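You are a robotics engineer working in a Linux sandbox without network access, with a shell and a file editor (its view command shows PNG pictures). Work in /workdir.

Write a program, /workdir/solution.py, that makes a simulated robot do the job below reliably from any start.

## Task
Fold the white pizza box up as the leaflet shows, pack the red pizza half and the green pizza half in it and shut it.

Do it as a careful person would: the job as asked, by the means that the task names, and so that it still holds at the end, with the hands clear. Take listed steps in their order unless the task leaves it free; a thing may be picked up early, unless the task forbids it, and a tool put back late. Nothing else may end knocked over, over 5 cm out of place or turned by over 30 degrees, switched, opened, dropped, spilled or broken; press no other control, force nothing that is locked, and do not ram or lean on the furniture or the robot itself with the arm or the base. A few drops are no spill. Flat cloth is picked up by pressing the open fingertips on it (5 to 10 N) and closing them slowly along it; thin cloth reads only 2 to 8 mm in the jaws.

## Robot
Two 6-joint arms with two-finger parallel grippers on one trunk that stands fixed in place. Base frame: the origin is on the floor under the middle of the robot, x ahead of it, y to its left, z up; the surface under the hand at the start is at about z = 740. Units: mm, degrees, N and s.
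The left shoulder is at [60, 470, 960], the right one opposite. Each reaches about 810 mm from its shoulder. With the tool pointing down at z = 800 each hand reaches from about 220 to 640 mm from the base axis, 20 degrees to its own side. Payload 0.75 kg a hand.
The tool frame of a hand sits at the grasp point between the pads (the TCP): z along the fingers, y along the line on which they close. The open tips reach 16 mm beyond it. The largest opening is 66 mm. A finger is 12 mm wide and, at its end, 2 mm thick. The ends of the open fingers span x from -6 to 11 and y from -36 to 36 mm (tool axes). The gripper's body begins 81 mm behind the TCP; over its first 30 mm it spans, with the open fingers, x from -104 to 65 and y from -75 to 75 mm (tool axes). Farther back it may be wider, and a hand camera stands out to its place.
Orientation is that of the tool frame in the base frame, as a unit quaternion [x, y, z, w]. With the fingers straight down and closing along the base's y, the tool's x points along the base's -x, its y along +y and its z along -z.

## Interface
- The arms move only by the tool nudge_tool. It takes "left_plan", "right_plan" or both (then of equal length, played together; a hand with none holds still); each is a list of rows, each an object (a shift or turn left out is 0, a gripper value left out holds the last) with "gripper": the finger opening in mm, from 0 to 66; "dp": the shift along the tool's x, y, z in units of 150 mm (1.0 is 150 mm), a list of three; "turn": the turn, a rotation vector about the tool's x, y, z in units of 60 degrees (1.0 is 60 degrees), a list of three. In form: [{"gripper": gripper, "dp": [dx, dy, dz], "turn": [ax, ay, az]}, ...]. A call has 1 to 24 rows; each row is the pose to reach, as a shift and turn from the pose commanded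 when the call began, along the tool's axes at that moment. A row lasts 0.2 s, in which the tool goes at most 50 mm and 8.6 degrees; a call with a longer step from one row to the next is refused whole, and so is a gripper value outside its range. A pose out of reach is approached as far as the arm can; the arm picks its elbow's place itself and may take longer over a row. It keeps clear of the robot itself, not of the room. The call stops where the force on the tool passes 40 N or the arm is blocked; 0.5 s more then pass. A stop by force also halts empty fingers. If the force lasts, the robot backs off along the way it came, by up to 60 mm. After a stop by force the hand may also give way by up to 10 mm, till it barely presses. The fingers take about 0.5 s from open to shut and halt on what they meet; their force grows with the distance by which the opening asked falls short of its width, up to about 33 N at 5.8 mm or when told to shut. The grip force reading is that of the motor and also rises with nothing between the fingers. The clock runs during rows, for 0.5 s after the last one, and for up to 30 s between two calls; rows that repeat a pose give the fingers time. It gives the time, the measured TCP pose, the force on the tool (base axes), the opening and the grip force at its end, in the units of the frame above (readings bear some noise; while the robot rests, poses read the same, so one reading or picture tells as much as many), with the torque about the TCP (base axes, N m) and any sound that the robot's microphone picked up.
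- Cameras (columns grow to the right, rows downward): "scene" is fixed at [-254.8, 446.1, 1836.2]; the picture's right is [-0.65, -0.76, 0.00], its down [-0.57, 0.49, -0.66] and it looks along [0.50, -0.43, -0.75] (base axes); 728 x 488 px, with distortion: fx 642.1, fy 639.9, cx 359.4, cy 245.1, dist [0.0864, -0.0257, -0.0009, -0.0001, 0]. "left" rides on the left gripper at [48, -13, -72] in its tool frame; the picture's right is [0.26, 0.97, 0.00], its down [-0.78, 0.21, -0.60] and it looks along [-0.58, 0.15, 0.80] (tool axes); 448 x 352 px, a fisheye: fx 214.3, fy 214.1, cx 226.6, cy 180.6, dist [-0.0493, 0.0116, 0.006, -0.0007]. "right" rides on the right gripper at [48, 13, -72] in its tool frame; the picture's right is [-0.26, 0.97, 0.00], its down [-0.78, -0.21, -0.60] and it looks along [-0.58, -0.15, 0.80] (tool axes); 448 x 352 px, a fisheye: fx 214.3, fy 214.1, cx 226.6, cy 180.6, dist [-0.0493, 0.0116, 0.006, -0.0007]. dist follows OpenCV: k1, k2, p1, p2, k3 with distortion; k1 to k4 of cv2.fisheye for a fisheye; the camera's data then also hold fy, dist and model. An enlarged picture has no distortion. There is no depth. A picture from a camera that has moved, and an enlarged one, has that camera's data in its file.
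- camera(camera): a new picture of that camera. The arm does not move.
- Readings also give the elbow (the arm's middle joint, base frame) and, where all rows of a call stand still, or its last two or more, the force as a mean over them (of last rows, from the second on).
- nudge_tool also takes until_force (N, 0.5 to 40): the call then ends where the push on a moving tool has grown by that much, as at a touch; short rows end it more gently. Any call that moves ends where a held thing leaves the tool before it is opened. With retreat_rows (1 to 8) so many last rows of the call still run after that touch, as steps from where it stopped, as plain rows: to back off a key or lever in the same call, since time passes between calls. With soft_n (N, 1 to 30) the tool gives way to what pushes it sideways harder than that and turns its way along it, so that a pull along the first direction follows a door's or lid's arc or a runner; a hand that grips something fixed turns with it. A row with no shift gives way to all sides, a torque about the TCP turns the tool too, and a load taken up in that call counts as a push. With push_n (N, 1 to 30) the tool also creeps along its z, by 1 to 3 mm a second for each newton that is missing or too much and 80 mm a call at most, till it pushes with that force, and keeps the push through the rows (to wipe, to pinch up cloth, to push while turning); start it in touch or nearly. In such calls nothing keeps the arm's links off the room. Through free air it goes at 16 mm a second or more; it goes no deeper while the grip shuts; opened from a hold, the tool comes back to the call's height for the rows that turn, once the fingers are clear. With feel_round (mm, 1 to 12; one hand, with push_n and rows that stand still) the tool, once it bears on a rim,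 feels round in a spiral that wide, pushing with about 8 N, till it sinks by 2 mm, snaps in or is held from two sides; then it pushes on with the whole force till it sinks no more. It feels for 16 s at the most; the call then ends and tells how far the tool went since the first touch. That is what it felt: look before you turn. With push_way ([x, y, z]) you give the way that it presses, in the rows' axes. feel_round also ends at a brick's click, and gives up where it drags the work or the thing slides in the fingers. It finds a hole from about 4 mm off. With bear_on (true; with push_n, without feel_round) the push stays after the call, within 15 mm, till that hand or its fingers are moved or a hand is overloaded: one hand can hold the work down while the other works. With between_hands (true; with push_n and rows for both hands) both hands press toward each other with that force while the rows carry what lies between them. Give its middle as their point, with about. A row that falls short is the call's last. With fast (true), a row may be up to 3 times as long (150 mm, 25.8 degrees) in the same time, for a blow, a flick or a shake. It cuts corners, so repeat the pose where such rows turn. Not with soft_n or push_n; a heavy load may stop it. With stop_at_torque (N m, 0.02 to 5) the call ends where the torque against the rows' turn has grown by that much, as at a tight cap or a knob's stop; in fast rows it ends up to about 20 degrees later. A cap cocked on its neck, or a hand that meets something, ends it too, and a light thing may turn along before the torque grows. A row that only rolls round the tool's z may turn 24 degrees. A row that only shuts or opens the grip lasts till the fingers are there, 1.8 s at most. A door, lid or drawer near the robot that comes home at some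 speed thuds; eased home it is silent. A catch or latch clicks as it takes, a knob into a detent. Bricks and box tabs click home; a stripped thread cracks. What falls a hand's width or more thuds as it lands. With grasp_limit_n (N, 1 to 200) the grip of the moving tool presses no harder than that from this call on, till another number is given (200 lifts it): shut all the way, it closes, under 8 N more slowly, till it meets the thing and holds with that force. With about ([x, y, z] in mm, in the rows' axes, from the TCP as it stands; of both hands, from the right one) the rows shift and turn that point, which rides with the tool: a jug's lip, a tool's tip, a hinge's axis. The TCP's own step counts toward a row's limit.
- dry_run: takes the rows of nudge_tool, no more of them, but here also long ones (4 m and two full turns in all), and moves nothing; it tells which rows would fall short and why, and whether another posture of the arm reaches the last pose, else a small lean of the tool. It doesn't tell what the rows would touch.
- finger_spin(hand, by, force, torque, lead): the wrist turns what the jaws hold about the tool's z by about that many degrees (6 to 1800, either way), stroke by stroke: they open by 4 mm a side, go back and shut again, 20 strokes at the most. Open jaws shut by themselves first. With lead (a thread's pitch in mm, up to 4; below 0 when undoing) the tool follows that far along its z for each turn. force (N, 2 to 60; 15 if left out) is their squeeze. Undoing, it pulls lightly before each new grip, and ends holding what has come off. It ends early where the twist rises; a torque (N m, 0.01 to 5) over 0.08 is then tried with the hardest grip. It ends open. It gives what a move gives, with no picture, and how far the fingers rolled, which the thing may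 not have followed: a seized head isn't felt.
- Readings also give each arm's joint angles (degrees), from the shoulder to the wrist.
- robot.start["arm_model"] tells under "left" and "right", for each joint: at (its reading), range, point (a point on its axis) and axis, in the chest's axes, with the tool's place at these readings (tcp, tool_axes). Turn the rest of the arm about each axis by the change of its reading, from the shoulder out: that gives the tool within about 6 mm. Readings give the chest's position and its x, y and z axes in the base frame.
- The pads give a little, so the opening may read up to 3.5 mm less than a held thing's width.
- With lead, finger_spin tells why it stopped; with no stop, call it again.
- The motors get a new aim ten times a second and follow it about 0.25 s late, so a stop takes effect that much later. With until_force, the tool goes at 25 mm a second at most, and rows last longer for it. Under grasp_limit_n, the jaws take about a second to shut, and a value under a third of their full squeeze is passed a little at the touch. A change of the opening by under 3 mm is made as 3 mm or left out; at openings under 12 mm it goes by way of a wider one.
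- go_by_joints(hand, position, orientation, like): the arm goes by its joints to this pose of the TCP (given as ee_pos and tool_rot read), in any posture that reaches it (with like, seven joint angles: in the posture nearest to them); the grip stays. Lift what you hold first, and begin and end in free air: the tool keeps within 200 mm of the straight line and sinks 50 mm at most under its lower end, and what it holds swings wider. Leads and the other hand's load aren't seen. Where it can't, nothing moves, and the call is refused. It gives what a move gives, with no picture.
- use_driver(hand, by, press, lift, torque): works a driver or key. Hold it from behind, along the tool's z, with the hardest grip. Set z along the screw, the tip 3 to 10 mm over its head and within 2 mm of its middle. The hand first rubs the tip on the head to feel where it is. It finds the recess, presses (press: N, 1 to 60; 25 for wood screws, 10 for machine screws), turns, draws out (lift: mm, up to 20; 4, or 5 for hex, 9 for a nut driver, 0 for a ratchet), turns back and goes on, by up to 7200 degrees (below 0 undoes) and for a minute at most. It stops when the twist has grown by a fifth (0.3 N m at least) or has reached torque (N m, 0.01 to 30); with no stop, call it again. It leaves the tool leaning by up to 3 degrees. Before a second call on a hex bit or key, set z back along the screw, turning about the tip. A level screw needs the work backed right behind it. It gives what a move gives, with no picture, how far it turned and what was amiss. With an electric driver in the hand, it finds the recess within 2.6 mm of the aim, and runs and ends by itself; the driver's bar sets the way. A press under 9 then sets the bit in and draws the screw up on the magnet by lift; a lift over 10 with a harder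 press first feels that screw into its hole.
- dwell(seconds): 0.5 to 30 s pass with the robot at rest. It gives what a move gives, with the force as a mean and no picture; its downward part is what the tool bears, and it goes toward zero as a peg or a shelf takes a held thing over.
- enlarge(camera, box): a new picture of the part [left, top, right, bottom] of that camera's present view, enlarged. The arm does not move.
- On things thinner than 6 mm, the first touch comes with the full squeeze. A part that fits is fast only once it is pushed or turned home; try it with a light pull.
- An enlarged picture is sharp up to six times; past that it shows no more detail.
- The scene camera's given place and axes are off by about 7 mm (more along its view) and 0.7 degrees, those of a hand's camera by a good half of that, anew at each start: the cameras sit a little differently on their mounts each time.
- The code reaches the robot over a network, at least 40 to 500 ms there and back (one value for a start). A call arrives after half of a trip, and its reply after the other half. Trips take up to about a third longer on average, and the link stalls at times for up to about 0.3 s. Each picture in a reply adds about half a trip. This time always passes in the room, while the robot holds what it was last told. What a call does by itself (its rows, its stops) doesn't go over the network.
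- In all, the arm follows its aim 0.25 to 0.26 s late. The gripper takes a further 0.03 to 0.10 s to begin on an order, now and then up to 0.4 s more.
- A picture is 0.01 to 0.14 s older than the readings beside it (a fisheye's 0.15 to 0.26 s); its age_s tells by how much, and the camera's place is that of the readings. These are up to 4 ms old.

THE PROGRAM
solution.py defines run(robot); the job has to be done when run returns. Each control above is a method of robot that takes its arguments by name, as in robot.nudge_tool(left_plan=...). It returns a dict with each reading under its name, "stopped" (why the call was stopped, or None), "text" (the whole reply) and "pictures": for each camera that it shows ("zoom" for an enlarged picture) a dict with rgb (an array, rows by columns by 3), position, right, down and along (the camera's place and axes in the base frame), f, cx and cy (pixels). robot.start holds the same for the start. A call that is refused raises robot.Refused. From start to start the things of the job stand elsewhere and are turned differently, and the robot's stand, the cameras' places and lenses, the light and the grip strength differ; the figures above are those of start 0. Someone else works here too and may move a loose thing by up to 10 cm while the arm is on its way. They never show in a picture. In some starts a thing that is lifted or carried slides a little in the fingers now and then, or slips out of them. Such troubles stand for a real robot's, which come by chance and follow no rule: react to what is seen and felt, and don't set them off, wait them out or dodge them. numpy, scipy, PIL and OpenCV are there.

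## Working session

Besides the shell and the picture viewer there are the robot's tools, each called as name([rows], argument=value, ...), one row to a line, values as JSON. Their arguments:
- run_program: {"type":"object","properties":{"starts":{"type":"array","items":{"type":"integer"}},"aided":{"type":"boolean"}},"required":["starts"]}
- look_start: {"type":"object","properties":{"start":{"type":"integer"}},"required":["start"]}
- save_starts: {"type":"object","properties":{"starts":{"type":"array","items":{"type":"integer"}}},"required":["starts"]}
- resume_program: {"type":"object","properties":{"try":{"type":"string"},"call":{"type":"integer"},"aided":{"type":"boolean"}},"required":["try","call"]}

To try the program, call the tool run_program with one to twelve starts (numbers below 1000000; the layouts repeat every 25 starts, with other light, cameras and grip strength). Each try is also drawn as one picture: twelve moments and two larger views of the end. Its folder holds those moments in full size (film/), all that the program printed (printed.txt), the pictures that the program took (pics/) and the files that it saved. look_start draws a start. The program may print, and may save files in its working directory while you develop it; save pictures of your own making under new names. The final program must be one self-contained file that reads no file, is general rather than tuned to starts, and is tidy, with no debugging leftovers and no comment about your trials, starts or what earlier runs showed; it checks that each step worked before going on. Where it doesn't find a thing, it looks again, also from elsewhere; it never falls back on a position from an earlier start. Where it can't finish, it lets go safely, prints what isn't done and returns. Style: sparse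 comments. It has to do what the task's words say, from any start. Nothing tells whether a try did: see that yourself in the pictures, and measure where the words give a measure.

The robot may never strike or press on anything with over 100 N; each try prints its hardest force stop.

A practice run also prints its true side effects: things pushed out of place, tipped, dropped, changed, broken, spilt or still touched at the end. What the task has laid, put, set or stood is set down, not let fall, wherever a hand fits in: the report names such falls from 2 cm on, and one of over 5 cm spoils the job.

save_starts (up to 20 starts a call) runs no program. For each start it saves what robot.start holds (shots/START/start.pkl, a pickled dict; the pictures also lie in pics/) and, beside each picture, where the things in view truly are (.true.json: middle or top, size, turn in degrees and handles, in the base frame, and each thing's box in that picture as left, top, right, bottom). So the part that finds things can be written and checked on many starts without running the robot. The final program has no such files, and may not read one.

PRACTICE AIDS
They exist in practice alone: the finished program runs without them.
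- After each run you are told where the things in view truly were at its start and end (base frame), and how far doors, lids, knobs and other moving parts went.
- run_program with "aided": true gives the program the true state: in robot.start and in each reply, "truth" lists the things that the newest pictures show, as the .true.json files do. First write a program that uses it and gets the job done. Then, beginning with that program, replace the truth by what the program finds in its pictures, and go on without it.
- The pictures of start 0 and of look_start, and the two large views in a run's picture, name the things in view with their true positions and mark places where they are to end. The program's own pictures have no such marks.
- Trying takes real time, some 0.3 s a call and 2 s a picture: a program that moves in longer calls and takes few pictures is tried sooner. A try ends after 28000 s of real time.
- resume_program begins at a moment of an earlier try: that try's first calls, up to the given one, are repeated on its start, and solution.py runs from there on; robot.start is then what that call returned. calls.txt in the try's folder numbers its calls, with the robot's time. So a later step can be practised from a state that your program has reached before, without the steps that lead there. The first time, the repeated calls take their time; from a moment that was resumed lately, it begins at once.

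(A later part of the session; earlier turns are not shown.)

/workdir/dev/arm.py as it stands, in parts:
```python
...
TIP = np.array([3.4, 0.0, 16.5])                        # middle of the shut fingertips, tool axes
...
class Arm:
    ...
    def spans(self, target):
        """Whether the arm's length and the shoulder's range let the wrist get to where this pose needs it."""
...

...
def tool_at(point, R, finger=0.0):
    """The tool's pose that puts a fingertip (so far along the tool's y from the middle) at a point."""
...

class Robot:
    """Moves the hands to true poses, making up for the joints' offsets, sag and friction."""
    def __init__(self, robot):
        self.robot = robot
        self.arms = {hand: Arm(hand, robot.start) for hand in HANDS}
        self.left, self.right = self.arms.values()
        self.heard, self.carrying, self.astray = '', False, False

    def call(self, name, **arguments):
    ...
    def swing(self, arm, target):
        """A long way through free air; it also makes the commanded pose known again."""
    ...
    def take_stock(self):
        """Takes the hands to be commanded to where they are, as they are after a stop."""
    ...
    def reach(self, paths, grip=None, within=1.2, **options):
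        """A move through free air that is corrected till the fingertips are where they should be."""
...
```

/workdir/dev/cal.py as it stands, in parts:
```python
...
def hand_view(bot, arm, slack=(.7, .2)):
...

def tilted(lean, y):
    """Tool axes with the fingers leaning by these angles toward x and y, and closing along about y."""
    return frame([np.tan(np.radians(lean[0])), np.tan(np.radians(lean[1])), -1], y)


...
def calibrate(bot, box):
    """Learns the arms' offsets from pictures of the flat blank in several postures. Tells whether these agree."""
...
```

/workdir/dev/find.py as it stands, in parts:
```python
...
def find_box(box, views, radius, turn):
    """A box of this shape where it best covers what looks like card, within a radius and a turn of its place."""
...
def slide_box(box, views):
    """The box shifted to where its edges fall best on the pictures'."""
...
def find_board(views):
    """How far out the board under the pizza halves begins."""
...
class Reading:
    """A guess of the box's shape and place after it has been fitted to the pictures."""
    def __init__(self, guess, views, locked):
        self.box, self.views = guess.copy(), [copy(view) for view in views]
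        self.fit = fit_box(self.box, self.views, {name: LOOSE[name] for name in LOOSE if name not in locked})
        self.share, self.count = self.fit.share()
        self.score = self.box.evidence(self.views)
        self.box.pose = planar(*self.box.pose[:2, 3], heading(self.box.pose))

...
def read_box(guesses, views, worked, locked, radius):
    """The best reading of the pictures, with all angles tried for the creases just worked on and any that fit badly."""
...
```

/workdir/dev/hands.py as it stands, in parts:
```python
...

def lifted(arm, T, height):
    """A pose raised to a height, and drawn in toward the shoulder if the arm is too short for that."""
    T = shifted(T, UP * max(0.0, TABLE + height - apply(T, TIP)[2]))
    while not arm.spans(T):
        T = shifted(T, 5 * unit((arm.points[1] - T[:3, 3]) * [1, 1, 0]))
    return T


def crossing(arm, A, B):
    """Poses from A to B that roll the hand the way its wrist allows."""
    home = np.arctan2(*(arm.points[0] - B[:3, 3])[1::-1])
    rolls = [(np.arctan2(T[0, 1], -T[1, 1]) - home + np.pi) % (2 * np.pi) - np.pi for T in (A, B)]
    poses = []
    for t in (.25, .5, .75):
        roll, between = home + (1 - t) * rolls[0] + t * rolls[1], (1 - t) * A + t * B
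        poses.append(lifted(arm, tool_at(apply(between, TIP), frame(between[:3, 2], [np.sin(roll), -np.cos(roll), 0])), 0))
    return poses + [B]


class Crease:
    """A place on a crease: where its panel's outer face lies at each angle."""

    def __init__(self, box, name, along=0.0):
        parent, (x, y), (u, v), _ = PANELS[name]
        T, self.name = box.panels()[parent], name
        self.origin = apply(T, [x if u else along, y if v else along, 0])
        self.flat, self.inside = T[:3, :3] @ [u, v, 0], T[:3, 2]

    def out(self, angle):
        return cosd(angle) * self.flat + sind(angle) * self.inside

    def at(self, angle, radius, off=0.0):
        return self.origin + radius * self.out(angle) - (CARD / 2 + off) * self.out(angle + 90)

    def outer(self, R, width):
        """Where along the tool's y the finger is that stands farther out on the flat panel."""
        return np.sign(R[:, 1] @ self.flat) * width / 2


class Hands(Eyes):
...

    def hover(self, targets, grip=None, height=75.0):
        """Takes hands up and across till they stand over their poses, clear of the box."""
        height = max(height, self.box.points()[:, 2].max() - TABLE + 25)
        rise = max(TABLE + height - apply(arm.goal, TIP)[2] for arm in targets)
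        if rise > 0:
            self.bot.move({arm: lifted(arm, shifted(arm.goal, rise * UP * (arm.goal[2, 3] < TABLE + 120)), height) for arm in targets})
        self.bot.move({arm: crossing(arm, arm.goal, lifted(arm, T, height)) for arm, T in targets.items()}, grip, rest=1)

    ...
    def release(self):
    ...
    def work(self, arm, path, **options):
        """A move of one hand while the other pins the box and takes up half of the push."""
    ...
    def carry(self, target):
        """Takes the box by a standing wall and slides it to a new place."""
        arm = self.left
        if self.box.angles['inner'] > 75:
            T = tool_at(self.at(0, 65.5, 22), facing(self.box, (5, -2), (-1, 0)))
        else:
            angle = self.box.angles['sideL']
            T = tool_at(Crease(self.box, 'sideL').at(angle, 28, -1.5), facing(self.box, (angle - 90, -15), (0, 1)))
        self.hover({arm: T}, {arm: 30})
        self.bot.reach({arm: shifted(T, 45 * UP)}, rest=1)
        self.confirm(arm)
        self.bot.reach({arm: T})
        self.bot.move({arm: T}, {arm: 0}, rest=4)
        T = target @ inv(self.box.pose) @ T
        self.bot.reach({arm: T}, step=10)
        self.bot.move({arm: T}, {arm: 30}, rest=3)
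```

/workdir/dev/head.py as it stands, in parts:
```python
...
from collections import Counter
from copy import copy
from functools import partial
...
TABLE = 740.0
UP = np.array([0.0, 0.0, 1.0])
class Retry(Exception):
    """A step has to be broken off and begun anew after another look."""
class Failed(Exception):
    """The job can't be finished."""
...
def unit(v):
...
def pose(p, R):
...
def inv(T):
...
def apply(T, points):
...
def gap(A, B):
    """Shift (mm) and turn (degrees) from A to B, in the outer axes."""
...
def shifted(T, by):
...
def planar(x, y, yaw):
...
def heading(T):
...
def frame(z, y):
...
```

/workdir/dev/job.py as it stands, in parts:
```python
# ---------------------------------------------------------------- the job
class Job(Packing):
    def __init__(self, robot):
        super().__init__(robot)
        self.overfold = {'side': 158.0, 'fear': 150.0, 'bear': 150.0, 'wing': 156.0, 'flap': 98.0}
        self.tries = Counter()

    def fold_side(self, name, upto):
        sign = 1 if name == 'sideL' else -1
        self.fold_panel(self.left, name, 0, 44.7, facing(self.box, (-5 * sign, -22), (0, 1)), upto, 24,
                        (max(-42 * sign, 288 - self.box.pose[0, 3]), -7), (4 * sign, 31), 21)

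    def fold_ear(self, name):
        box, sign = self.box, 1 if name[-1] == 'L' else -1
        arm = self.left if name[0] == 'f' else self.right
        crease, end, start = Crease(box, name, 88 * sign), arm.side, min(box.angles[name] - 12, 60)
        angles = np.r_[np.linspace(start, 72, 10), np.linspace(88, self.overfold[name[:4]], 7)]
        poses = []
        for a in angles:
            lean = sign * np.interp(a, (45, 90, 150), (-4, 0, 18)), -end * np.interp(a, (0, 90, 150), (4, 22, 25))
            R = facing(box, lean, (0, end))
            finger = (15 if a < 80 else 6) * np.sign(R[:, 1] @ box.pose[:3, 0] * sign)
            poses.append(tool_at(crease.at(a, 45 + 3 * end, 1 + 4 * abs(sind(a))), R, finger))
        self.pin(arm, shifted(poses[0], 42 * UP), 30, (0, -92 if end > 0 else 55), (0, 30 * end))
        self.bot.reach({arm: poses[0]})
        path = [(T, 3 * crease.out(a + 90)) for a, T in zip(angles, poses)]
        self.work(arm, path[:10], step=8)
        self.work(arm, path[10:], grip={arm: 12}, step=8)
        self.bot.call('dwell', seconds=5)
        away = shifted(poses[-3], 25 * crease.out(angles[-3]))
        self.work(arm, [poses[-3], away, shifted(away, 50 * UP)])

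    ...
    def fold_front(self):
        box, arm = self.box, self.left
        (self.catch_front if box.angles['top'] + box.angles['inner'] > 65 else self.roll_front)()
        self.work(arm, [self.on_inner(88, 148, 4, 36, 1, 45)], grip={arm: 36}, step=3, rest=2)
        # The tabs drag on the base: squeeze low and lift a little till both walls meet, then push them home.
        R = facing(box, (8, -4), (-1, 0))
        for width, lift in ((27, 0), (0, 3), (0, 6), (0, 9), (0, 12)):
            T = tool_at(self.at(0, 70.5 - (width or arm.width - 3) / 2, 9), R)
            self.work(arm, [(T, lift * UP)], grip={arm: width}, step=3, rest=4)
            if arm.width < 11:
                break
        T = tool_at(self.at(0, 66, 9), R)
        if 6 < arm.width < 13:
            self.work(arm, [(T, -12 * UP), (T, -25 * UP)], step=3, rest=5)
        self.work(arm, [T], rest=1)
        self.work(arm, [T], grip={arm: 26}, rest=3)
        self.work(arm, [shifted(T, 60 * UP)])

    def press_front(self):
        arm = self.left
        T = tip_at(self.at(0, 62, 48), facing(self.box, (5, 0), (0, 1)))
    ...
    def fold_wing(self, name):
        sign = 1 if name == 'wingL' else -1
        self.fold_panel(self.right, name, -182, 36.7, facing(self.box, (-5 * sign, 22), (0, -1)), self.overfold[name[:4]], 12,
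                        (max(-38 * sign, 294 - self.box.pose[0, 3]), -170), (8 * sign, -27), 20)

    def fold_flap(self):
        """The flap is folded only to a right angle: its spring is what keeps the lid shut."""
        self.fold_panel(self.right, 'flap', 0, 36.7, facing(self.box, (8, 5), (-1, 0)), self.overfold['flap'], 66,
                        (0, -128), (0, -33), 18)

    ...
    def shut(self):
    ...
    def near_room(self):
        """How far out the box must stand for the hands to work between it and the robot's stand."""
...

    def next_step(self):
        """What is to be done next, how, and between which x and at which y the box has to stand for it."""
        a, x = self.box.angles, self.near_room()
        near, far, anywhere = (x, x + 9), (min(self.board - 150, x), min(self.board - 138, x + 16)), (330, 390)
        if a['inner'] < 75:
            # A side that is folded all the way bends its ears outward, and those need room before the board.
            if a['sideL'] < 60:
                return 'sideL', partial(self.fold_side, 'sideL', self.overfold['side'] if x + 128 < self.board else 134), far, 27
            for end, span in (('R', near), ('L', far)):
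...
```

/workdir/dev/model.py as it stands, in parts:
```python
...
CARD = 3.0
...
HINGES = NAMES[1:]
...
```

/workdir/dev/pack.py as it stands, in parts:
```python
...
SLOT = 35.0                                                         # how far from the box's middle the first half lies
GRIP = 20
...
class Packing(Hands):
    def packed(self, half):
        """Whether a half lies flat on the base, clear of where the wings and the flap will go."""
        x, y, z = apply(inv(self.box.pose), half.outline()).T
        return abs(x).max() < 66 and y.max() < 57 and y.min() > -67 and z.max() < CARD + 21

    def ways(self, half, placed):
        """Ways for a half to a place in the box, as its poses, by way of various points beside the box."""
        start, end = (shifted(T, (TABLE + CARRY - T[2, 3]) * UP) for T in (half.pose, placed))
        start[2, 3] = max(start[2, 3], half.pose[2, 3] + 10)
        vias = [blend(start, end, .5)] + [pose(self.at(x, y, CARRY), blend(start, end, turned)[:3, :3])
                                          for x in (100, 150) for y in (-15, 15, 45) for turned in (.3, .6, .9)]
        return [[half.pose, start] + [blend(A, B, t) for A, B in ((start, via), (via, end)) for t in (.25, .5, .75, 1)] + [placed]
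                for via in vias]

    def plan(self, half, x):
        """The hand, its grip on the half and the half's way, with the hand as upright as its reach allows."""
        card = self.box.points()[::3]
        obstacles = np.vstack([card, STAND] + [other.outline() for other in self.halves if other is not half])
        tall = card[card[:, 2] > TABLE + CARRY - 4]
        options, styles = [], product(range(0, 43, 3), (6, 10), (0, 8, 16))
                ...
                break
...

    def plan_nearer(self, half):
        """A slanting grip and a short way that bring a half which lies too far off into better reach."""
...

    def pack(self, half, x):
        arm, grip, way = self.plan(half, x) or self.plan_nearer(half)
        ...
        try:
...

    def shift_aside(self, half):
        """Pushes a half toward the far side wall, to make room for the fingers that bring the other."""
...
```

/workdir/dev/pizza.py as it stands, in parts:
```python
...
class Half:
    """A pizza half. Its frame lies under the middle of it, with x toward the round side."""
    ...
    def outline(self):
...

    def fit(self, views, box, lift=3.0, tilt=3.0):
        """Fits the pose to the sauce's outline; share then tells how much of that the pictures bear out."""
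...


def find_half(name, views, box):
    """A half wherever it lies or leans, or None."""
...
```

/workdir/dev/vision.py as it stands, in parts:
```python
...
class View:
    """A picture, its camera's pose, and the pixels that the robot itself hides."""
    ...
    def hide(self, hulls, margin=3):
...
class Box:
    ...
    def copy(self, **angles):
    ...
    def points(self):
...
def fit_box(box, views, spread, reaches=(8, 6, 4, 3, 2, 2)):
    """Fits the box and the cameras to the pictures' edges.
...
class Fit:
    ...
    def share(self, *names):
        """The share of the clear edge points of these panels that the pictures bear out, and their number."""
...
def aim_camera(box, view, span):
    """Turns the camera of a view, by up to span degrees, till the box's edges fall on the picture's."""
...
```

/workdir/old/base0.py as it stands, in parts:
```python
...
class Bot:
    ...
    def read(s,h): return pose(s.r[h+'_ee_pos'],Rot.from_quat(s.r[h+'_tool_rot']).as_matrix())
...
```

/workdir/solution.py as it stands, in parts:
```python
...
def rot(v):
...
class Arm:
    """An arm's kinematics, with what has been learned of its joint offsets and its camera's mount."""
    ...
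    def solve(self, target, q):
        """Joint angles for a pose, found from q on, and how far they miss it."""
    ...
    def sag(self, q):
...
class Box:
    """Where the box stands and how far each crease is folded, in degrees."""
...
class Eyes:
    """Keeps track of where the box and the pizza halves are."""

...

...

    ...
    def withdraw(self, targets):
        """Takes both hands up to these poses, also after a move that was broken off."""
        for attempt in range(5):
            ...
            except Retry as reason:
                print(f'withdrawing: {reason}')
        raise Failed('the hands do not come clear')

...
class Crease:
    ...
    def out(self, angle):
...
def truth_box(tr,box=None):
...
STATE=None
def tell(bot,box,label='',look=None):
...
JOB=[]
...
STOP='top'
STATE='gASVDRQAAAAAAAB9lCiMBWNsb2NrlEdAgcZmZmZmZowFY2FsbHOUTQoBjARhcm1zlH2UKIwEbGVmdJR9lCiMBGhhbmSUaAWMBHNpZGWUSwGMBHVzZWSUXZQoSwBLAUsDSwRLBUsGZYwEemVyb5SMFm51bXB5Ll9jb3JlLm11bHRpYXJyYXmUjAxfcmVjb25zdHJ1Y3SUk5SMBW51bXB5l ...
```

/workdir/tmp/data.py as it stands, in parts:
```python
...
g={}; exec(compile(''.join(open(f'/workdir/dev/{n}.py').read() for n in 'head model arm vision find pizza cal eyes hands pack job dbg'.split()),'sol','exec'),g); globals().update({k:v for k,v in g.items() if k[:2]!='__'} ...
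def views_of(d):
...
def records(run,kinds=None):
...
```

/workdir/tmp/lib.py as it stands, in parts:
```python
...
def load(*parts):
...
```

```bash
cd /workdir && cp -r dev dev_aided && cat > dev/eyes.py <<'E'


def lifted(arm, T, height):
    """A pose raised to a height, and drawn in toward the shoulder if the arm is too short for that."""
    T = shifted(T, UP * max(0.0, TABLE + height - apply(T, TIP)[2]))
    while not arm.spans(T):
        T = shifted(T, 5 * unit((arm.points[1] - T[:3, 3]) * [1, 1, 0]))
    return T


def crossing(arm, A, B):
    """Poses from A to B that roll the hand the way its wrist allows."""
    home = np.arctan2(*(arm.points[0] - B[:3, 3])[1::-1])
    rolls = [(np.arctan2(T[0, 1], -T[1, 1]) - home + np.pi) % (2 * np.pi) - np.pi for T in (A, B)]
    poses = []
    for t in (.25, .5, .75):
        roll, between = home + (1 - t) * rolls[0] + t * rolls[1], (1 - t) * A + t * B
        poses.append(lifted(arm, tool_at(apply(between, TIP), frame(between[:3, 2], [np.sin(roll), -np.cos(roll), 0])), 0))
    return poses + [B]


class Eyes:
    """Keeps track of where the box and the pizza halves are."""

    SWEEP = (-20, 110, -140, -20)       # the y of the places from which a thing is searched for

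    def __init__(self, robot):
        self.bot = Robot(robot)
        self.left, self.right = self.bot.left, self.bot.right
        self.box = Box(planar(380, 0, 0))
        self.board, self.halves, self.locked, self.doubted = None, {}, {}, None

    def at(self, *point):
        return apply(self.box.pose, point)

    def lookout(self, x, y, height, lean=5):
        return {arm: tool_at([x, y + 125 * arm.side, TABLE + height], tilted((lean, -14 * arm.side), (0, 1, 0)))
                for arm in (self.left, self.right)}

    def hover(self, targets, grip=None, height=75.0):
        """Takes hands up and across till they stand over their poses, clear of the box."""
        height = max(height, self.box.points()[:, 2].max() - TABLE + 25)
        rise = max(TABLE + height - apply(arm.goal, TIP)[2] for arm in targets)
        if rise > 0:
            self.bot.move({arm: lifted(arm, shifted(arm.goal, rise * UP * (arm.goal[2, 3] < TABLE + 120)), height) for arm in targets})
        self.bot.move({arm: crossing(arm, arm.goal, lifted(arm, T, height)) for arm, T in targets.items()}, grip, rest=1)

    def withdraw(self, targets):
        """Takes both hands up to these poses, also after a move that was broken off."""
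        for attempt in range(5):
            try:
                if attempt:
                    self.bot.take_stock()
                    self.bot.move({arm: shifted(arm.goal, [15 * (arm.goal[0, 3] < 330), 15 * arm.side, 25]) for arm in targets})
                self.hover(targets)
                self.bot.move(targets, dict.fromkeys(targets, 66), rest=2)
                if self.bot.astray:
                    for arm, T in targets.items():
                        self.bot.swing(arm, T)
                    self.bot.astray = False
                return
            except Retry as reason:
                print(f'withdrawing: {reason}')
        raise Failed('the hands do not come clear')

    def pictures(self, *place, **options):
        self.withdraw(self.lookout(*place))
        return [hand_view(self.bot, arm, **options) for arm in (self.left, self.right)]

    def survey(self):
        """Finds the flat blank, calibrates the arms on it and finds the board that lies behind it."""
        for y in self.SWEEP:
            views = self.pictures(350, y, 330, slack=(15, 4)) + [scene_view(self.bot)]
            self.box = find_box(self.box, views, 300, 66)
            for view, span in zip(views, (9, 9, 2)):
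                aim_camera(self.box, view, span)
            fit = fit_box(self.box, views, {'shift': 20, 'turn': 5})
            with suppress(Retry):
                if fit.share()[0] > .5 and calibrate(self.bot, self.box):
                    break
        else:
            raise Failed('no flat box was found')
        self.look([self.box])
        for y in self.SWEEP:
            self.board = find_board(self.pictures(430, y, 240, 38))
            if self.board:
                return
        raise Failed('the board with the pizza was not found')

    def look(self, guesses, worked=()):
        """Reads the box's place and shape from above, most closely on the side that was worked on."""
        middle = [{'L': 10, 'R': -65}.get(worked[0][-1] if worked else '', -40), -45, 0]
        for wide in self.SWEEP:
            x, y, _ = aimed = apply(guesses[0].pose, middle)
            views = self.pictures(np.clip(x, 280, 420), np.clip(y, -140, 140), 215)
            reading = read_box(guesses, views, worked, self.locked, 130)
            if not reading.sound:
                reading = read_box(guesses, self.pictures(340, wide, 330), worked, self.locked, 300)
            elif abs(apply(reading.box.pose, middle) - aimed)[0] < 35:
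                self.box = reading.box
                return reading.views
            if reading.sound:
                guesses = [reading.box] + [Box(reading.box.pose, guess.angles) for guess in guesses[-2:]]
        raise Failed('the box is not to be seen')

    def look_for_halves(self, views):
        """Finds both halves, first in these pictures of the box and then from farther places."""
        x = min(self.board - 40, 480)
        places = [(x, self.SWEEP[0], 240, 38)] + [(a, y, 300, lean) for y in self.SWEEP[:3] for a, lean in ((x, 30), (300, 0))]
        for place in [None] + places:
            more = self.pictures(*place) if place else []
            found = {name: find_half(name, views + more, self.box) for name in ('red', 'green')}
            if all(half and (place or half.packed(self.box)) for half in found.values()):
                self.halves = found
                return
        raise Failed(f'the {" and the ".join(name for name in found if not found[name])} half is not to be seen')

    def confirm(self, *arms):
        """Breaks the step off if the box is no longer where it was, unless a look from above has just refuted that."""
        views = [hand_view(self.bot, arm) for arm in arms]
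        reading = Reading(self.box, views, self.locked)
        if reading.share < .55:
            reading = max(reading, Reading(slide_box(self.box, views), views, self.locked), key=lambda r: r.score)
        off = gap(self.box.pose, reading.box.pose)
        if reading.count > 40 and (reading.share < .3 or np.linalg.norm(off[:2]) > 7 or abs(off[5]) > 4):
            if self.doubted is None or abs(gap(self.doubted, self.box.pose)).max() > 3:
                self.doubted = self.box.pose
                raise Retry('the box has moved')
E
python3 - <<'E'
import re
def sub(f,*pairs):
    s=open(f).read()
    for a,b in zip(pairs[::2],pairs[1::2]):
        assert a in s,(f,a); s=s.replace(a,b)
    open(f,'w').write(s)
s=open('dev/hands.py').read()
s=s[:s.index('def lifted')]+s[s.index('class Crease'):]
s=s[:s.index('    def hover')]+s[s.index('    def pin'):]
open('dev/hands.py','w').write(s)
sub('dev/hands.py','''        T = target @ inv(self.box.pose) @ T
        self.bot.reach({arm: T}, step=10)
        self.bot.move({arm: T}, {arm: 30}, rest=3)
''','''        try:
            self.bot.reach({arm: target @ inv(self.box.pose) @ T}, step=10)
        finally:
            self.bot.move({arm: arm.goal}, {arm: 30}, rest=3)
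''')
sub('dev/head.py','from copy import copy','from contextlib import suppress\nfrom copy import copy')
sub('dev/arm.py',"self.heard, self.carrying, self.astray = '', False, False","self.heard, self.carrying, self.astray = '', False, True")
sub('dev/cal.py','def tilted(','''def scene_view(bot):
    view = View(bot.call('camera', camera='scene')['pictures']['scene'])
    view.hide(bot.left.parts() + bot.right.parts())
    return view


def tilted(''')
sub('dev/find.py','''        self.score = self.box''','''        self.sound = self.share > .48 and self.count > 120
        self.score = self.box''')
sub('dev/pizza.py','''    def fit(self''','''    def packed(self, box):
        """Whether it lies flat on the base, clear of where the wings and the flap will go."""
        x, y, z = apply(inv(box.pose), self.outline()).T
        return abs(x).max() < 67 and y.max() < 59 and y.min() > -68 and z.max() < CARD + 24

    def fit(self''')
s=open('dev/pack.py').read()
s=s[:s.index('    def packed')]+s[s.index('    def ways'):]
s=s[:s.index('    def pack(')]+'''    def sight(self, arm, half, *spreads):
        """The half's pose as the camera of the hand at it shows it."""
        seen = copy(half).fit([hand_view(self.bot, arm)], self.box, *spreads)
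        if seen.share < .5:
            raise Retry(f'the {half.name} half is not where it was')
        return seen.pose

    def pack(self, half, x):
        arm, grip, way = self.plan(half, x) or self.plan_nearer(half)
        other = self.bot.other(arm)
        self.hover({other: self.lookout(330, -130 * arm.side, 200)[other]})
        self.hover({arm: half.pose @ grip}, {arm: 66})
        self.bot.reach({arm: shifted(half.pose @ grip, 45 * UP)}, rest=1)
        moved = self.sight(arm, half) @ inv(half.pose)
        way[:2] = moved @ way[0], moved @ way[1]
        self.bot.reach({arm: shifted(way[0] @ grip, 20 * UP)})
        self.bot.reach({arm: way[0] @ grip}, step=8)
        try:
            self.bot.move({arm: arm.goal}, {arm: 0}, rest=6, grasp_limit_n=GRIP)
            if not 42 < arm.width < 54:
                raise Retry('the fingers did not close on it')
            self.bot.carrying = True
            self.bot.move({arm: [T @ grip for T in way[1:-1]]}, step=20, rest=1)
            held = Half(half.name, arm.true @ inv(grip))
            slid = (inv(held.pose) @ self.sight(arm, held, 6, 10))[:3, 3] * [0, 1, 1]
            T = way[-1] @ pose(-slid * (abs(slid) > 3), np.eye(3)) @ grip
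            self.bot.reach({arm: shifted(T, 18 * UP)}, step=12)
            self.bot.move({arm: [T, (T, -2 * UP)]}, step=4, rest=1)
        finally:
            self.bot.carrying = False
            self.bot.move({arm: arm.goal}, {arm: min(66, max(arm.width, 48) + 5)}, rest=3, grasp_limit_n=200)
        self.bot.move({arm: shifted(arm.goal, 25 * UP)}, step=6)

'''+s[s.index('    def shift_aside'):]
s=s.replace("for other in self.halves if other","for other in self.halves.values() if other")
open('dev/pack.py','w').write(s)
s=open('dev/job.py').read()
s=s[:s.index('    def next_step')]+'''    def short(self, name, angle):
        """Whether a crease is not yet folded far enough; a little less will do once it has been folded again."""
        return self.box.angles[name] < angle - 2 * max(0, self.tries[name] - 1)

    def next_step(self):
        """What is to be done next, how, and between which x and at which y the box has to stand for it."""
        a, x = self.box.angles, self.near_room()
        near, far, anywhere = (x, x + 9), (min(self.board - 150, x), min(self.board - 138, x + 16)), (330, 390)
        if a['inner'] < 75 or a['front'] < 70:
            # A side that is folded all the way bends its ears outward, and those need room before the board.
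            if a['sideL'] < 60:
                return 'sideL', partial(self.fold_side, 'sideL', x + 128 < self.board), far, 27
            for end, span in (('R', near), ('L', far)):
                if self.short('side' + end, 87) and max(a['fear' + end], a['bear' + end]) < 45:
                    return 'side' + end, partial(self.fold_side, 'side' + end, True), span, 27
                for name in ('bear' + end, 'fear' + end):
                    if self.short(name, 80):
                        return name, partial(self.fold_ear, name), span, 27
            return 'front', self.fold_front, anywhere, 27
        if self.tries['top'] < (1 if self.locked else 3):
            return 'top', self.press_front, anywhere, 27
        if not self.lid_up():
            for name, span in (('wingL', np.add(far, (-10, 10))), ('wingR', np.add(near, (-8, 4)))):
                if self.short(name, 88):
                    return name, partial(self.fold_wing, name), span, 98
            return ('flap', self.fold_flap, anywhere, 98) if self.short('flap', 47) else ('back', self.raise_back, anywhere, 98)
        red, green = self.halves['red'], self.halves['green']
        if not self.tries['lid']:
            if not red.packed(self.box):
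                return 'red', partial(self.pack, red, 5), (325, 335), 10
            if not green.packed(self.box):
                if apply(inv(self.box.pose), red.pose[:3, 3])[0] < SLOT - 5:
                    return 'aside', partial(self.shift_aside, red), (325, 340), 10
                return 'green', partial(self.pack, green, -37), (325, 340), 10
        if not self.is_shut():
            return 'lid', self.shut, (315, 350), 10

    def lid_up(self):
        return self.box.angles['back'] + self.box.angles['lid'] > 25

    def is_shut(self):
        a = self.box.angles
        return a['back'] + a['lid'] > 174 and min(a['wingL'], a['wingR'], a['flap']) > 60

    def outcome(self, name):
        """The box as a step should leave it, and the creases that the step works on."""
        if name in ('sideL', 'sideR'):
            ears = 'fear' + name[-1], 'bear' + name[-1]
            return self.box.copy(**{name: 93}, **dict.fromkeys(ears, -38)), (name, *ears)
        if name in ('front', 'top'):
            return self.box.copy(**LOCKED), ('front',)
        if name == 'back':
            return self.box.copy(back=41, lid=4), ('back',)
        if name == 'lid':
            return self.box.copy(back=87, lid=95, flap=84, wingL=90, wingR=90), ('back',)
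        if name in HINGES:
            return self.box.copy(**{name: 55 if name == 'flap' else 91}), (name,)
        return self.box, ()

    def do(self):
        while step := self.next_step():
            name, action, (low, high), y = step
            target = planar((low + high) / 2, y, 0)
            off = abs(gap(self.box.pose, target))
            if off[0] > (high - low) / 2 or off[1] > 12 or off[5] > 4:
                move = self.carry if self.box.angles['sideL'] > 60 else self.drag
                self.step('place', partial(move, target), Box(target, self.box.angles), ())
            else:
                self.step(name, action, *self.outcome(name))

    def step(self, name, action, expected, worked):
        """Does one step and looks at what came of it."""
        self.tries[name] += 1
        if self.tries[name] > (40 if name == 'place' else 6):
            raise Failed(f'the step "{name}" keeps failing')
        try:
            action()
            if self.holder:
                self.release()
            self.doubted = None
        except Retry as reason:
            print(f'{name}: {reason}')
            self.holder = None
        if self.bot.heard.count('click') > 1:
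            self.locked = LOCKED
        views = self.look([expected.copy(**self.locked), self.box.copy(**self.locked)], worked)
        if self.lid_up() and not self.tries['lid']:
            self.look_for_halves(views)

    def undone(self):
        packed = [name for name, half in self.halves.items() if self.tries['lid'] or half.packed(self.box)]
        parts = {'folding the box': self.lid_up(), 'clicking the tabs home': self.locked, 'packing the red half': 'red' in packed,
                 'packing the green half': 'green' in packed, 'shutting the box': self.is_shut()}
        return [part for part, done in parts.items() if not done]


def run(robot):
    job = Job(robot)
    try:
        job.survey()
        job.do()
    except Failed as reason:
        print(f'Giving up: {reason}.')
        with suppress(Failed):
            job.withdraw(job.lookout(330, -20, 260))
    print(f'Not done: {", ".join(job.undone())}.' if job.undone() else 'The box is folded, packed and shut.')
'''
open('dev/job.py','w').write(s)
sub('dev/job.py','''class Job(Packing):
    def __init__(self, robot):
        super().__init__(robot)
        self.overfold = {'side': 158.0, 'fear': 150.0, 'bear': 150.0, 'wing': 156.0, 'flap': 98.0}
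        self.tries = Counter()

    def fold_side(self, name, upto):
        sign = 1 if name == 'sideL' else -1
''','''LOCKED = dict.fromkeys(('front', 'top', 'inner', 'sideL', 'sideR', 'fearL', 'fearR'), 90.0)


class Job(Packing):
    def __init__(self, robot):
        super().__init__(robot)
        self.tries = Counter()

    def overfold(self, name, angle):
        """Card keeps about 0.6 of a fold, so it is folded far past its aim, and a little farther if that fell short."""
        return min(angle + 4 * (self.tries[name] - 1), 163) if self.box.angles[name] > angle / 2 else angle

    def fold_side(self, name, fully):
        sign, upto = 1 if name == 'sideL' else -1, self.overfold(name, 158) if fully else 134
''','self.overfold[name[:4]], 7)','self.overfold(name, 150), 7)','self.overfold[name[:4]], 12','self.overfold(name, 156), 12',"self.overfold['flap']","98",
'''        for width, lift in ((27, 0), (0, 3), (0, 6), (0, 9), (0, 12)):
            T = tool_at(self.at(0, 70.5 - (width or arm.width - 3) / 2, 9), R)
            self.work(arm, [(T, lift * UP)], grip={arm: width}, step=3, rest=4)
            if arm.width < 11:
                break
        T = tool_at(self.at(0, 66, 9), R)
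        if 6 < arm.width < 13:
            self.work(arm, [(T, -12 * UP), (T, -25 * UP)], step=3, rest=5)
        self.work(arm, [T], rest=1)
        self.work(arm, [T], grip={arm: 26}, rest=3)
        self.work(arm, [shifted(T, 60 * UP)])
''','''        try:
            for width, lift in ((27, 0), (0, 3), (0, 6), (0, 9), (0, 12)):
                T = tool_at(self.at(0, 70.5 - (width or arm.width - 3) / 2, 9), R)
                self.work(arm, [(T, lift * UP)], grip={arm: width}, step=3, rest=4)
                if arm.width < 11:
                    break
            T = tool_at(self.at(0, 66, 9), R)
            if 6 < arm.width < 13:
                self.work(arm, [(T, -12 * UP), (T, -25 * UP)], step=3, rest=5)
            self.work(arm, [T], rest=1)
        finally:
            self.bot.move({arm: arm.goal}, {arm: max(26, arm.width + 8)}, rest=3)
        self.work(arm, [shifted(T, 60 * UP)])
''')
E
cat fake.py | head -90
```

```text
"""Kinematic dry run: fake.py LAYOUT...  (reach and clearances, with ideal outcomes of each step)"""
import sys,types,traceback,pickle,glob,json
g={}; exec(compile(open('/workdir/solution.py').read(),'solution.py','exec'),g); globals().update(g)
def where():
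    return '<'.join(f'{f.name}:{f.lineno}' for f in traceback.extract_stack()[::-1] if f.filename=='solution.py' and f.name not in('reach','work','move','play','step','do'))[:60]
PAIRS={}
def fplay(self,rows,grip,options):
    worst=(99,); notes=set(); job=JOB[0]
    for a,w in grip.items(): a.width=49 if 'grasp_limit_n' in options and w==0 else w
    n=max(map(len,rows.values())); near=(99,)
    try: aims={a:self.aims(a,rows[a]) for a in rows}
    except Retry: aims={a:[T for T,_ in rows[a]] for a in rows}
    for k in range(n):
        for a in rows:
            T,push=rows[a][k]; q,miss=a.joints_for(T,a.q); a.q=q; a.read=a.forward(q)[0]; a.aim=aims[a][k]; a.goal,a.push=T,push
            if miss>3 and not any('MISS' in s for s in notes): notes.add(f'{a.hand} MISS q={q.round()}')
            if abs(q[4])<14: notes.add(f'{a.hand} q5 small')
            if q[2]<27: notes.add(f'{a.hand} stretched')
            if abs(q[5])>165 or abs(q[3])>165: notes.add(f'{a.hand} roll limit')
            if q[4]>120: notes.add(f'{a.hand} pitch limit')
            if k%3==0 or k==n-1:
                worst=min(worst,surround(T,a.width,a.side,job.box if job.now not in('lid','back','place') else None))
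                for i,h in enumerate(hand_parts(a.width,a.side)):
                    for name,o in OBST.items():
                        if not(name in('red','green','board') and job.now in('red','green','aside') and i<2): worst=min(worst,(hull_gap(apply(T,h),o)+(5 if i<2 else 0),PARTS[i],name))
        if k%3==0 or k==n-1:
            hl,hr=self.left.parts(),self.right.parts()
            worst=min(worst,min((hull_gap(x,y),(PARTS+['up','fore'])[i],(PARTS+['up','fore'])[j]) for i,x in enumerate(hl) for j,y in enumerate(hr)))
            near=min(near,near,*[(hull_gap(apply(a.aim,h),PLATFORM),PARTS[i],'platform',k,n) for a in rows for i,h in enumerate(hand_parts(a.width,a.side))])
    if near[0]<9: notes.add('aim %.0f %s-%s row %d/%d'%near)
    if worst[0]<8: notes.add('gap %.0f %s-%s'%worst)
    if notes: print('  **',where(),*notes)
Robot.play=fplay
def fswing(self,arm,T):
    arm.q,miss=arm.joints_for(T,posture(arm,T)); arm.goal=T; arm.read=arm.aim=arm.forward(arm.q)[0]
    if miss>3: print('  ** swing miss',where())
Robot.swing=fswing
Robot.call=lambda self,name,**k:dict(text='',stopped=None,clock=0)
Job.confirm=Job.confirm_half=lambda *a:None
_scoop=Job.scoop
def scoop(*a):
    _scoop(*a); return True
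Job.scoop=scoop
g['hand_view']=lambda *a,**k:None
def step(job,name,action):
    job.now=name
    if VERBOSE: print(name)
    try: action()
    except Retry as e: print('  retry',name,e)
    if job.holder: job.release()
    a=job.box.angles
    if name=='place': job.box.pose=action.args[0]
    elif name[:4]=='side': a.update({name:92,'fear'+name[-1]:-41,'bear'+name[-1]:-41} if action.args[1]>140 else {name:78})
    elif name=='front': a.update(front=90,top=80,inner=90)
    elif name=='flap': a[name]=55
    elif name=='back': a.update(back=44,lid=3)
    elif name=='lid': a.update(back=88,lid=93,flap=85)
    elif name in('red','green'): action.args[0].pose=job.box.pose@small([action.args[1],-2,3,0,0,0]); OBST.pop(name)
    elif name=='aside': action.args[0].pose=job.box.pose@small([35,-2,3,0,0,0])
    else: a[name]=92
    job.overview()
Job.step=step
_plan=Job.plan
def plan(job,half,x):
    import time; t=time.time()
    arm,grip,way=_plan(job,half,x); print('   plan',half.name,arm.hand,'lean %.0f'%np.degrees(np.arccos(-grip[2,2])),'grip',apply(grip,TIP),'side %.0f'%np.degrees(np.arcsin(abs(grip[2,1]))),'via',gap(job.box.pose,way[5])[[0,1,5]],'%.1fs'%(time.time()-t))
    return arm,grip,way
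Job.plan=plan
VERBOSE='-v' in sys.argv; PACK='pack' in sys.argv
for i in [a for a in sys.argv[1:] if a.isdigit()]:
    print('layout',i)
    s=pickle.load(open(f'/workdir/shots/{i}/start.pkl','rb')); T={}
    for f in glob.glob(f'/workdir/shots/{i}/pics/*.true.json'):
        d=json.load(open(f))
        for x in (d if isinstance(d,list) else d.get('things',d)): T[x['name']]=x
    job=Job(types.SimpleNamespace(start=s)); JOB[:]=[job]; job.now=''
    job.box=truth_box(T.values())
    job.halves=[Half(n,pose(np.array(T[n+' pizza half']['centre'])-8*UP,rot(UP*np.radians(T[n+' pizza half']['yaw'])))) for n in('red','green')]
    r,gr=(h.pose[:3,3] for h in job.halves); d=unit(r-gr); job.board=(r[0]+gr[0])/2-58*abs(d[1])-90*abs(d[0])
    OBST={h.name:np.vstack([h.outline(),h.outline()-16*UP]) for h in job.halves}
    OBST['board']=apply(pose((r+gr)/2,job.halves[0].pose[:3,:3]),block((-90,90),(-58,58),(-8,0)))
    for a,P in job.lookout(350,-20,330).items(): job.bot.swing(a,P)
    if PACK:
        job.box=Box(planar(330,10,0),dict.fromkeys(HINGES,91)|dict(back=44,lid=3,flap=55))
    job.overview()
    if 'first' in sys.argv:
        job.next_step=lambda n=job.next_step: n() if job.tries['place']<1 else None
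    try: job.do()
    except Failed as e: print('FAILED',e)
```

```bash
cd /workdir && python3 - <<'E'
s=open('dev/job.py').read()
a="        return min(angle + 4 * (self.tries[name] - 1), 163) if self.box.angles[name] > angle / 2 else angle\n"
assert a in s
s=s.replace(a,"        return angle + 4 * (self.box.angles[name] > .52 * angle)\n")
open('dev/job.py','w').write(s)
E
cat > dev/lab.py <<'E'


TRACE=(); PEEK=None; STOP=None; QUIET=True
import traceback,time
LOG=[]; JOB=[]; TRUTH={}; SHOTS=[]
def true_box(job):
    if not TRUTH: return None
    job.tbox=truth_box(list(TRUTH.values()),job.tbox)
    return Box(job.gauge@job.tbox.pose,job.tbox.angles)
def true_halves(job):
    return {n:job.gauge@pose(np.array(x['centre'])-8*UP,rot(UP*np.radians(x['yaw']))) for n in ('red','green') if (x:=TRUTH.get(n+' pizza half'))}
_hand_view=hand_view
def hand_view(bot,arm,*a,**k):
    v=_hand_view(bot,arm,*a,**k); SHOTS.append(dict(data=dict(v.data),pose=v.pose.copy(),hidden=v.hidden,slack=v.slack,q=arm.q,hand=arm.hand,true=arm.true)); return v
def state(job):
    return dict(box=(job.box.pose.copy(),dict(job.box.angles)),halves={n:h.pose for n,h in job.halves.items()},board=job.board,locked=job.locked,tries=dict(job.tries),heard=job.bot.heard)
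def record(job,kind,before,**more):
    t=true_box(job); job.count+=1
    pickle.dump(dict(kind=kind,views=SHOTS[:],before=before,after=state(job),truth=t and (t.pose,t.angles),halves=true_halves(job),clock=job.bot.clock,**more),open('d_%03d.pkl'%job.count,'wb'))
    SHOTS.clear(); return t
def save(job,name):
    pickle.dump(dict(clock=job.bot.clock,calls=job.bot.calls,arms={h:a.__dict__ for h,a in job.bot.arms.items()},gauge=job.gauge,tbox=(job.tbox.pose,job.tbox.angles),count=job.count,**state(job)),open(f'ck_{name}.pkl','wb'))
def where():
    return '<'.join(f'{f.name}:{f.lineno}' for f in traceback.extract_stack()[::-1] if f.filename=='solution.py' and f.name not in('where','call','reach','work','move','play','step','do','run','<genexpr>'))[:50]
_play=Robot.play
def play(self,rows,grip,options):
    try: _play(self,rows,grip,options)
    finally: note(self,rows)
def note(self,rows):
    if not LOG: return
    LOG[-1]['arms']={a.hand:dict(q=a.q,aimq=a.solve(a.aim,a.q)[0],sag=a.sag(a.q)-a.bias,bias=a.bias,tip=a.tip,goal=apply(a.goal,TIP),push=a.push,force=a.force,width=a.width,true=a.true) for a in rows}
    LOG[-1]['box']=JOB[0].box.pose; LOG[-1]['frame']=JOB[0].gauge[:3,3]
Robot.play=play
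def dump(): pickle.dump(LOG,open('log.pkl','wb'))
_call=Robot.call
def call(self,name,**k):
    self.calls=getattr(self,'calls',0)+1; job=JOB[0]
    r=_call(self,name,**k); self.clock=r.get('clock',getattr(self,'clock',0))
    if r.get('stopped'): print('   stop',self.calls,where(),r['stopped'][11:66])
    LOG.append(dict(n=self.calls,name=name,now=job.now,where=where(),text=r['text'],rows=max([len(v) for n,v in k.items() if n[-4:]=='plan'] or [0])))
    if r.get('truth'):
        for x in r['truth']: TRUTH[x['name']]=x
        t=truth_box(r['truth'],job.tbox); LOG[-1]['truth']=(job.gauge@t.pose,{k:t.angles[k] for k in t.known if k!='base'}); LOG[-1]['halves']=true_halves(job)
    if r.get('heard') and (job.now not in('front','top') or 'click' not in str(r['heard'])): print('   heard:',r['heard'],where())
    if job.now in TRACE and name=='nudge_tool':
        if PEEK:
            self.calls+=1; self.last=_call(self,'camera',camera=PEEK)
            print('     ',*[f"{x['name'][:3]} {apply(inv(job.box.pose)@job.gauge,np.array(x['centre']))} {x['yaw']:.0f} t{x['tilt']:.0f}" for x in self.last['truth'] if 'half' in x['name'] and 'goal' not in x['name']],end='')
        self.frame=job.gauge[:3,3]; h=self.heard; tell(self,job.box,'   +'); self.heard=h
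    return r
Robot.call=call
def show(box,prev,name=''):
    return ' '.join(f'{n if n!=name else ""}={v:.0f}' for n,v in box.angles.items() if abs(v-prev[n])>(0 if n==name else 6))
def errors(job,t,name):
    if not t: return ''
    e=gap(t.pose,job.box.pose)[[0,1,5]]; out=[f'{e}'] if abs(e).max()>3 else []
    out+=[f'{n}:{t.angles[n]:.0f}>{v:.0f}' for n,v in job.box.angles.items() if abs(v-t.angles[n])>(3 if n==name else 7)]
    for n,T in true_halves(job).items():
        if n in job.halves and not job.tries['lid'] and abs(e:=gap(T,job.halves[n].pose)).max()>5: out.append(f'{n}{e.round()}')
    return ' !'+' '.join(out) if out else ''
_read=read_box; SHARES=[]
def read_box(*a):
    r=_read(*a); SHARES.append(r.share); return r
_step=Job.step
def step(job,name,action,expected,worked):
    job.now=name; before=state(job); SHARES.clear()
    try: _step(job,name,action,expected,worked)
    finally:
        t=record(job,name,before,expected=(expected.pose,expected.angles),worked=worked); moved=gap(expected.pose,job.box.pose)[[0,1,5]]
        print(job.count,name,show(job.box,before['box'][1],name),*([moved.round()] if abs(moved).max()>(8 if name=='place' else 4) else []),*[f's{s:.2f}' for s in SHARES if s<.6],
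              *([gap(job.box.pose,h.pose)[[0,1,5]].round() for h in job.halves.values() if h.pose[0,3]<450 or not h.packed(job.box) and h.name==name] if name in('red','green','aside') else []),
              *(['c%d'%job.bot.heard.count('click')] if name in('front','top') else []),errors(job,t,name),end='; ',flush=True)
        save(job,job.count); dump()
    if name==STOP: raise SystemExit
Job.step=step
def recorded(f,kind):
    def wrapped(job,*a,**k):
        before=state(job); held=SHOTS[:]; SHOTS.clear()
        try: return f(job,*a,**k)
        finally: record(job,kind+' '+job.now,before); SHOTS[:]=held
    return wrapped
Job.confirm=recorded(Job.confirm,'confirm'); Job.sight=recorded(Job.sight,'sight')
_calibrate=calibrate
def calibrate(bot,box):
    job=JOB[0]; first=box.pose.copy(); record(job,'survey',state(job)); ok=_calibrate(bot,box); record(job,'cal',state(job))
    if TRUTH: job.gauge=box.pose@inv(job.tbox.pose); print('first',gap(job.tbox.pose,first)[[0,1,5]].round(),'gauge',gap(job.tbox.pose,box.pose)[[0,1,5]].round(),end=' ')
    if not ok: print('CAL BAD')
    return ok
_survey=Job.survey
def survey(job):
    JOB[:]=[job]; job.count=0; job.now=''; job.tbox=Box(np.eye(4)); job.gauge=np.eye(4)
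    if STATE:
        s=pickle.loads(base64.b64decode(STATE)); bot=job.bot
        for h,a in bot.arms.items(): a.__dict__=s['arms'][h]
        bot.calls,bot.clock,bot.heard,bot.astray=s['calls'],s['clock'],s['heard'],False
        job.box,job.tbox,job.gauge,job.count,job.board,job.locked=Box(*s['box']),Box(*s['tbox']),s['gauge'],s['count'],s['board'],s['locked']
        job.halves={n:Half(n,T) for n,T in s['halves'].items()}; job.tries=Counter(s['tries'])
        return
    _survey(job); record(job,'start',state(job)); save(job,job.count); H=true_halves(job); e=''
    if len(H)==2: r,g=(T[:3,3] for T in H.values()); d=unit(r-g); e='(%.0f)'%((r[0]+g[0])/2-58*abs(d[1])-90*abs(d[0]))
    print('box %.0f %.0f %.0f near %.0f board %.0f'%(*job.box.pose[:2,3],heading(job.box.pose),job.near_room(),job.board),e)
Job.survey=survey
_arm=Arm.__init__
def arm_init(self,hand,start):
    if not STATE: _arm(self,hand,start)
Arm.__init__=arm_init
_run=run
def run(robot):
    try: _run(robot)
    except SystemExit: pass
    finally: dump()
E
./mk && python3 - <<'E'
import sys; sys.path.insert(0,'/workdir/tmp')
from data import *
import json
for run in ('061_start119','061_start122','061_start110','061_start103'):
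    d=next(records(run,['survey'])); s=pickle.load(open(f'/workdir/shots/{run[-3:]}/start.pkl','rb')); t=Box(*d['truth'])
    sc=View(s['pictures']['scene']); sc.hide(Arm('left',s).parts()+Arm('right',s).parts())
    V=views_of(d)+[sc]; t0=time.time()
    box=find_box(Box(planar(380,0,0)),V,300,66); e=gap(t.pose,box.pose)[[0,1,5]]
    for v,span in zip(V,(9,9,2)): aim_camera(box,v,span)
    fit=fit_box(box,V,{'shift':20,'turn':5}); print(run,e,gap(t.pose,box.pose),fit.share(),'%.0fs'%(time.time()-t0))
E
```

```text
061_start119 [ 9. -6. -1.] [ 1.  -0.2 -0.   0.  -0.  -0.4] (np.float64(0.9412897016361886), np.int64(1039)) 1s
061_start122 [  8. -24.   3.] [ 0.1 -7.5  0.  -0.  -0.  -0.1] (np.float64(0.8476374156219865), np.int64(1037)) 1s
061_start110 [-8.  5. -0.] [ 4.2  1.5  0.   0.   0.  -0.2] (np.float64(0.9805144193296961), np.int64(1283)) 1s
061_start103 [-14.   2.   1.] [-10.2  -0.5   0.    0.   -0.    0.5] (np.float64(0.992776886035313), np.int64(1246)) 1s
```

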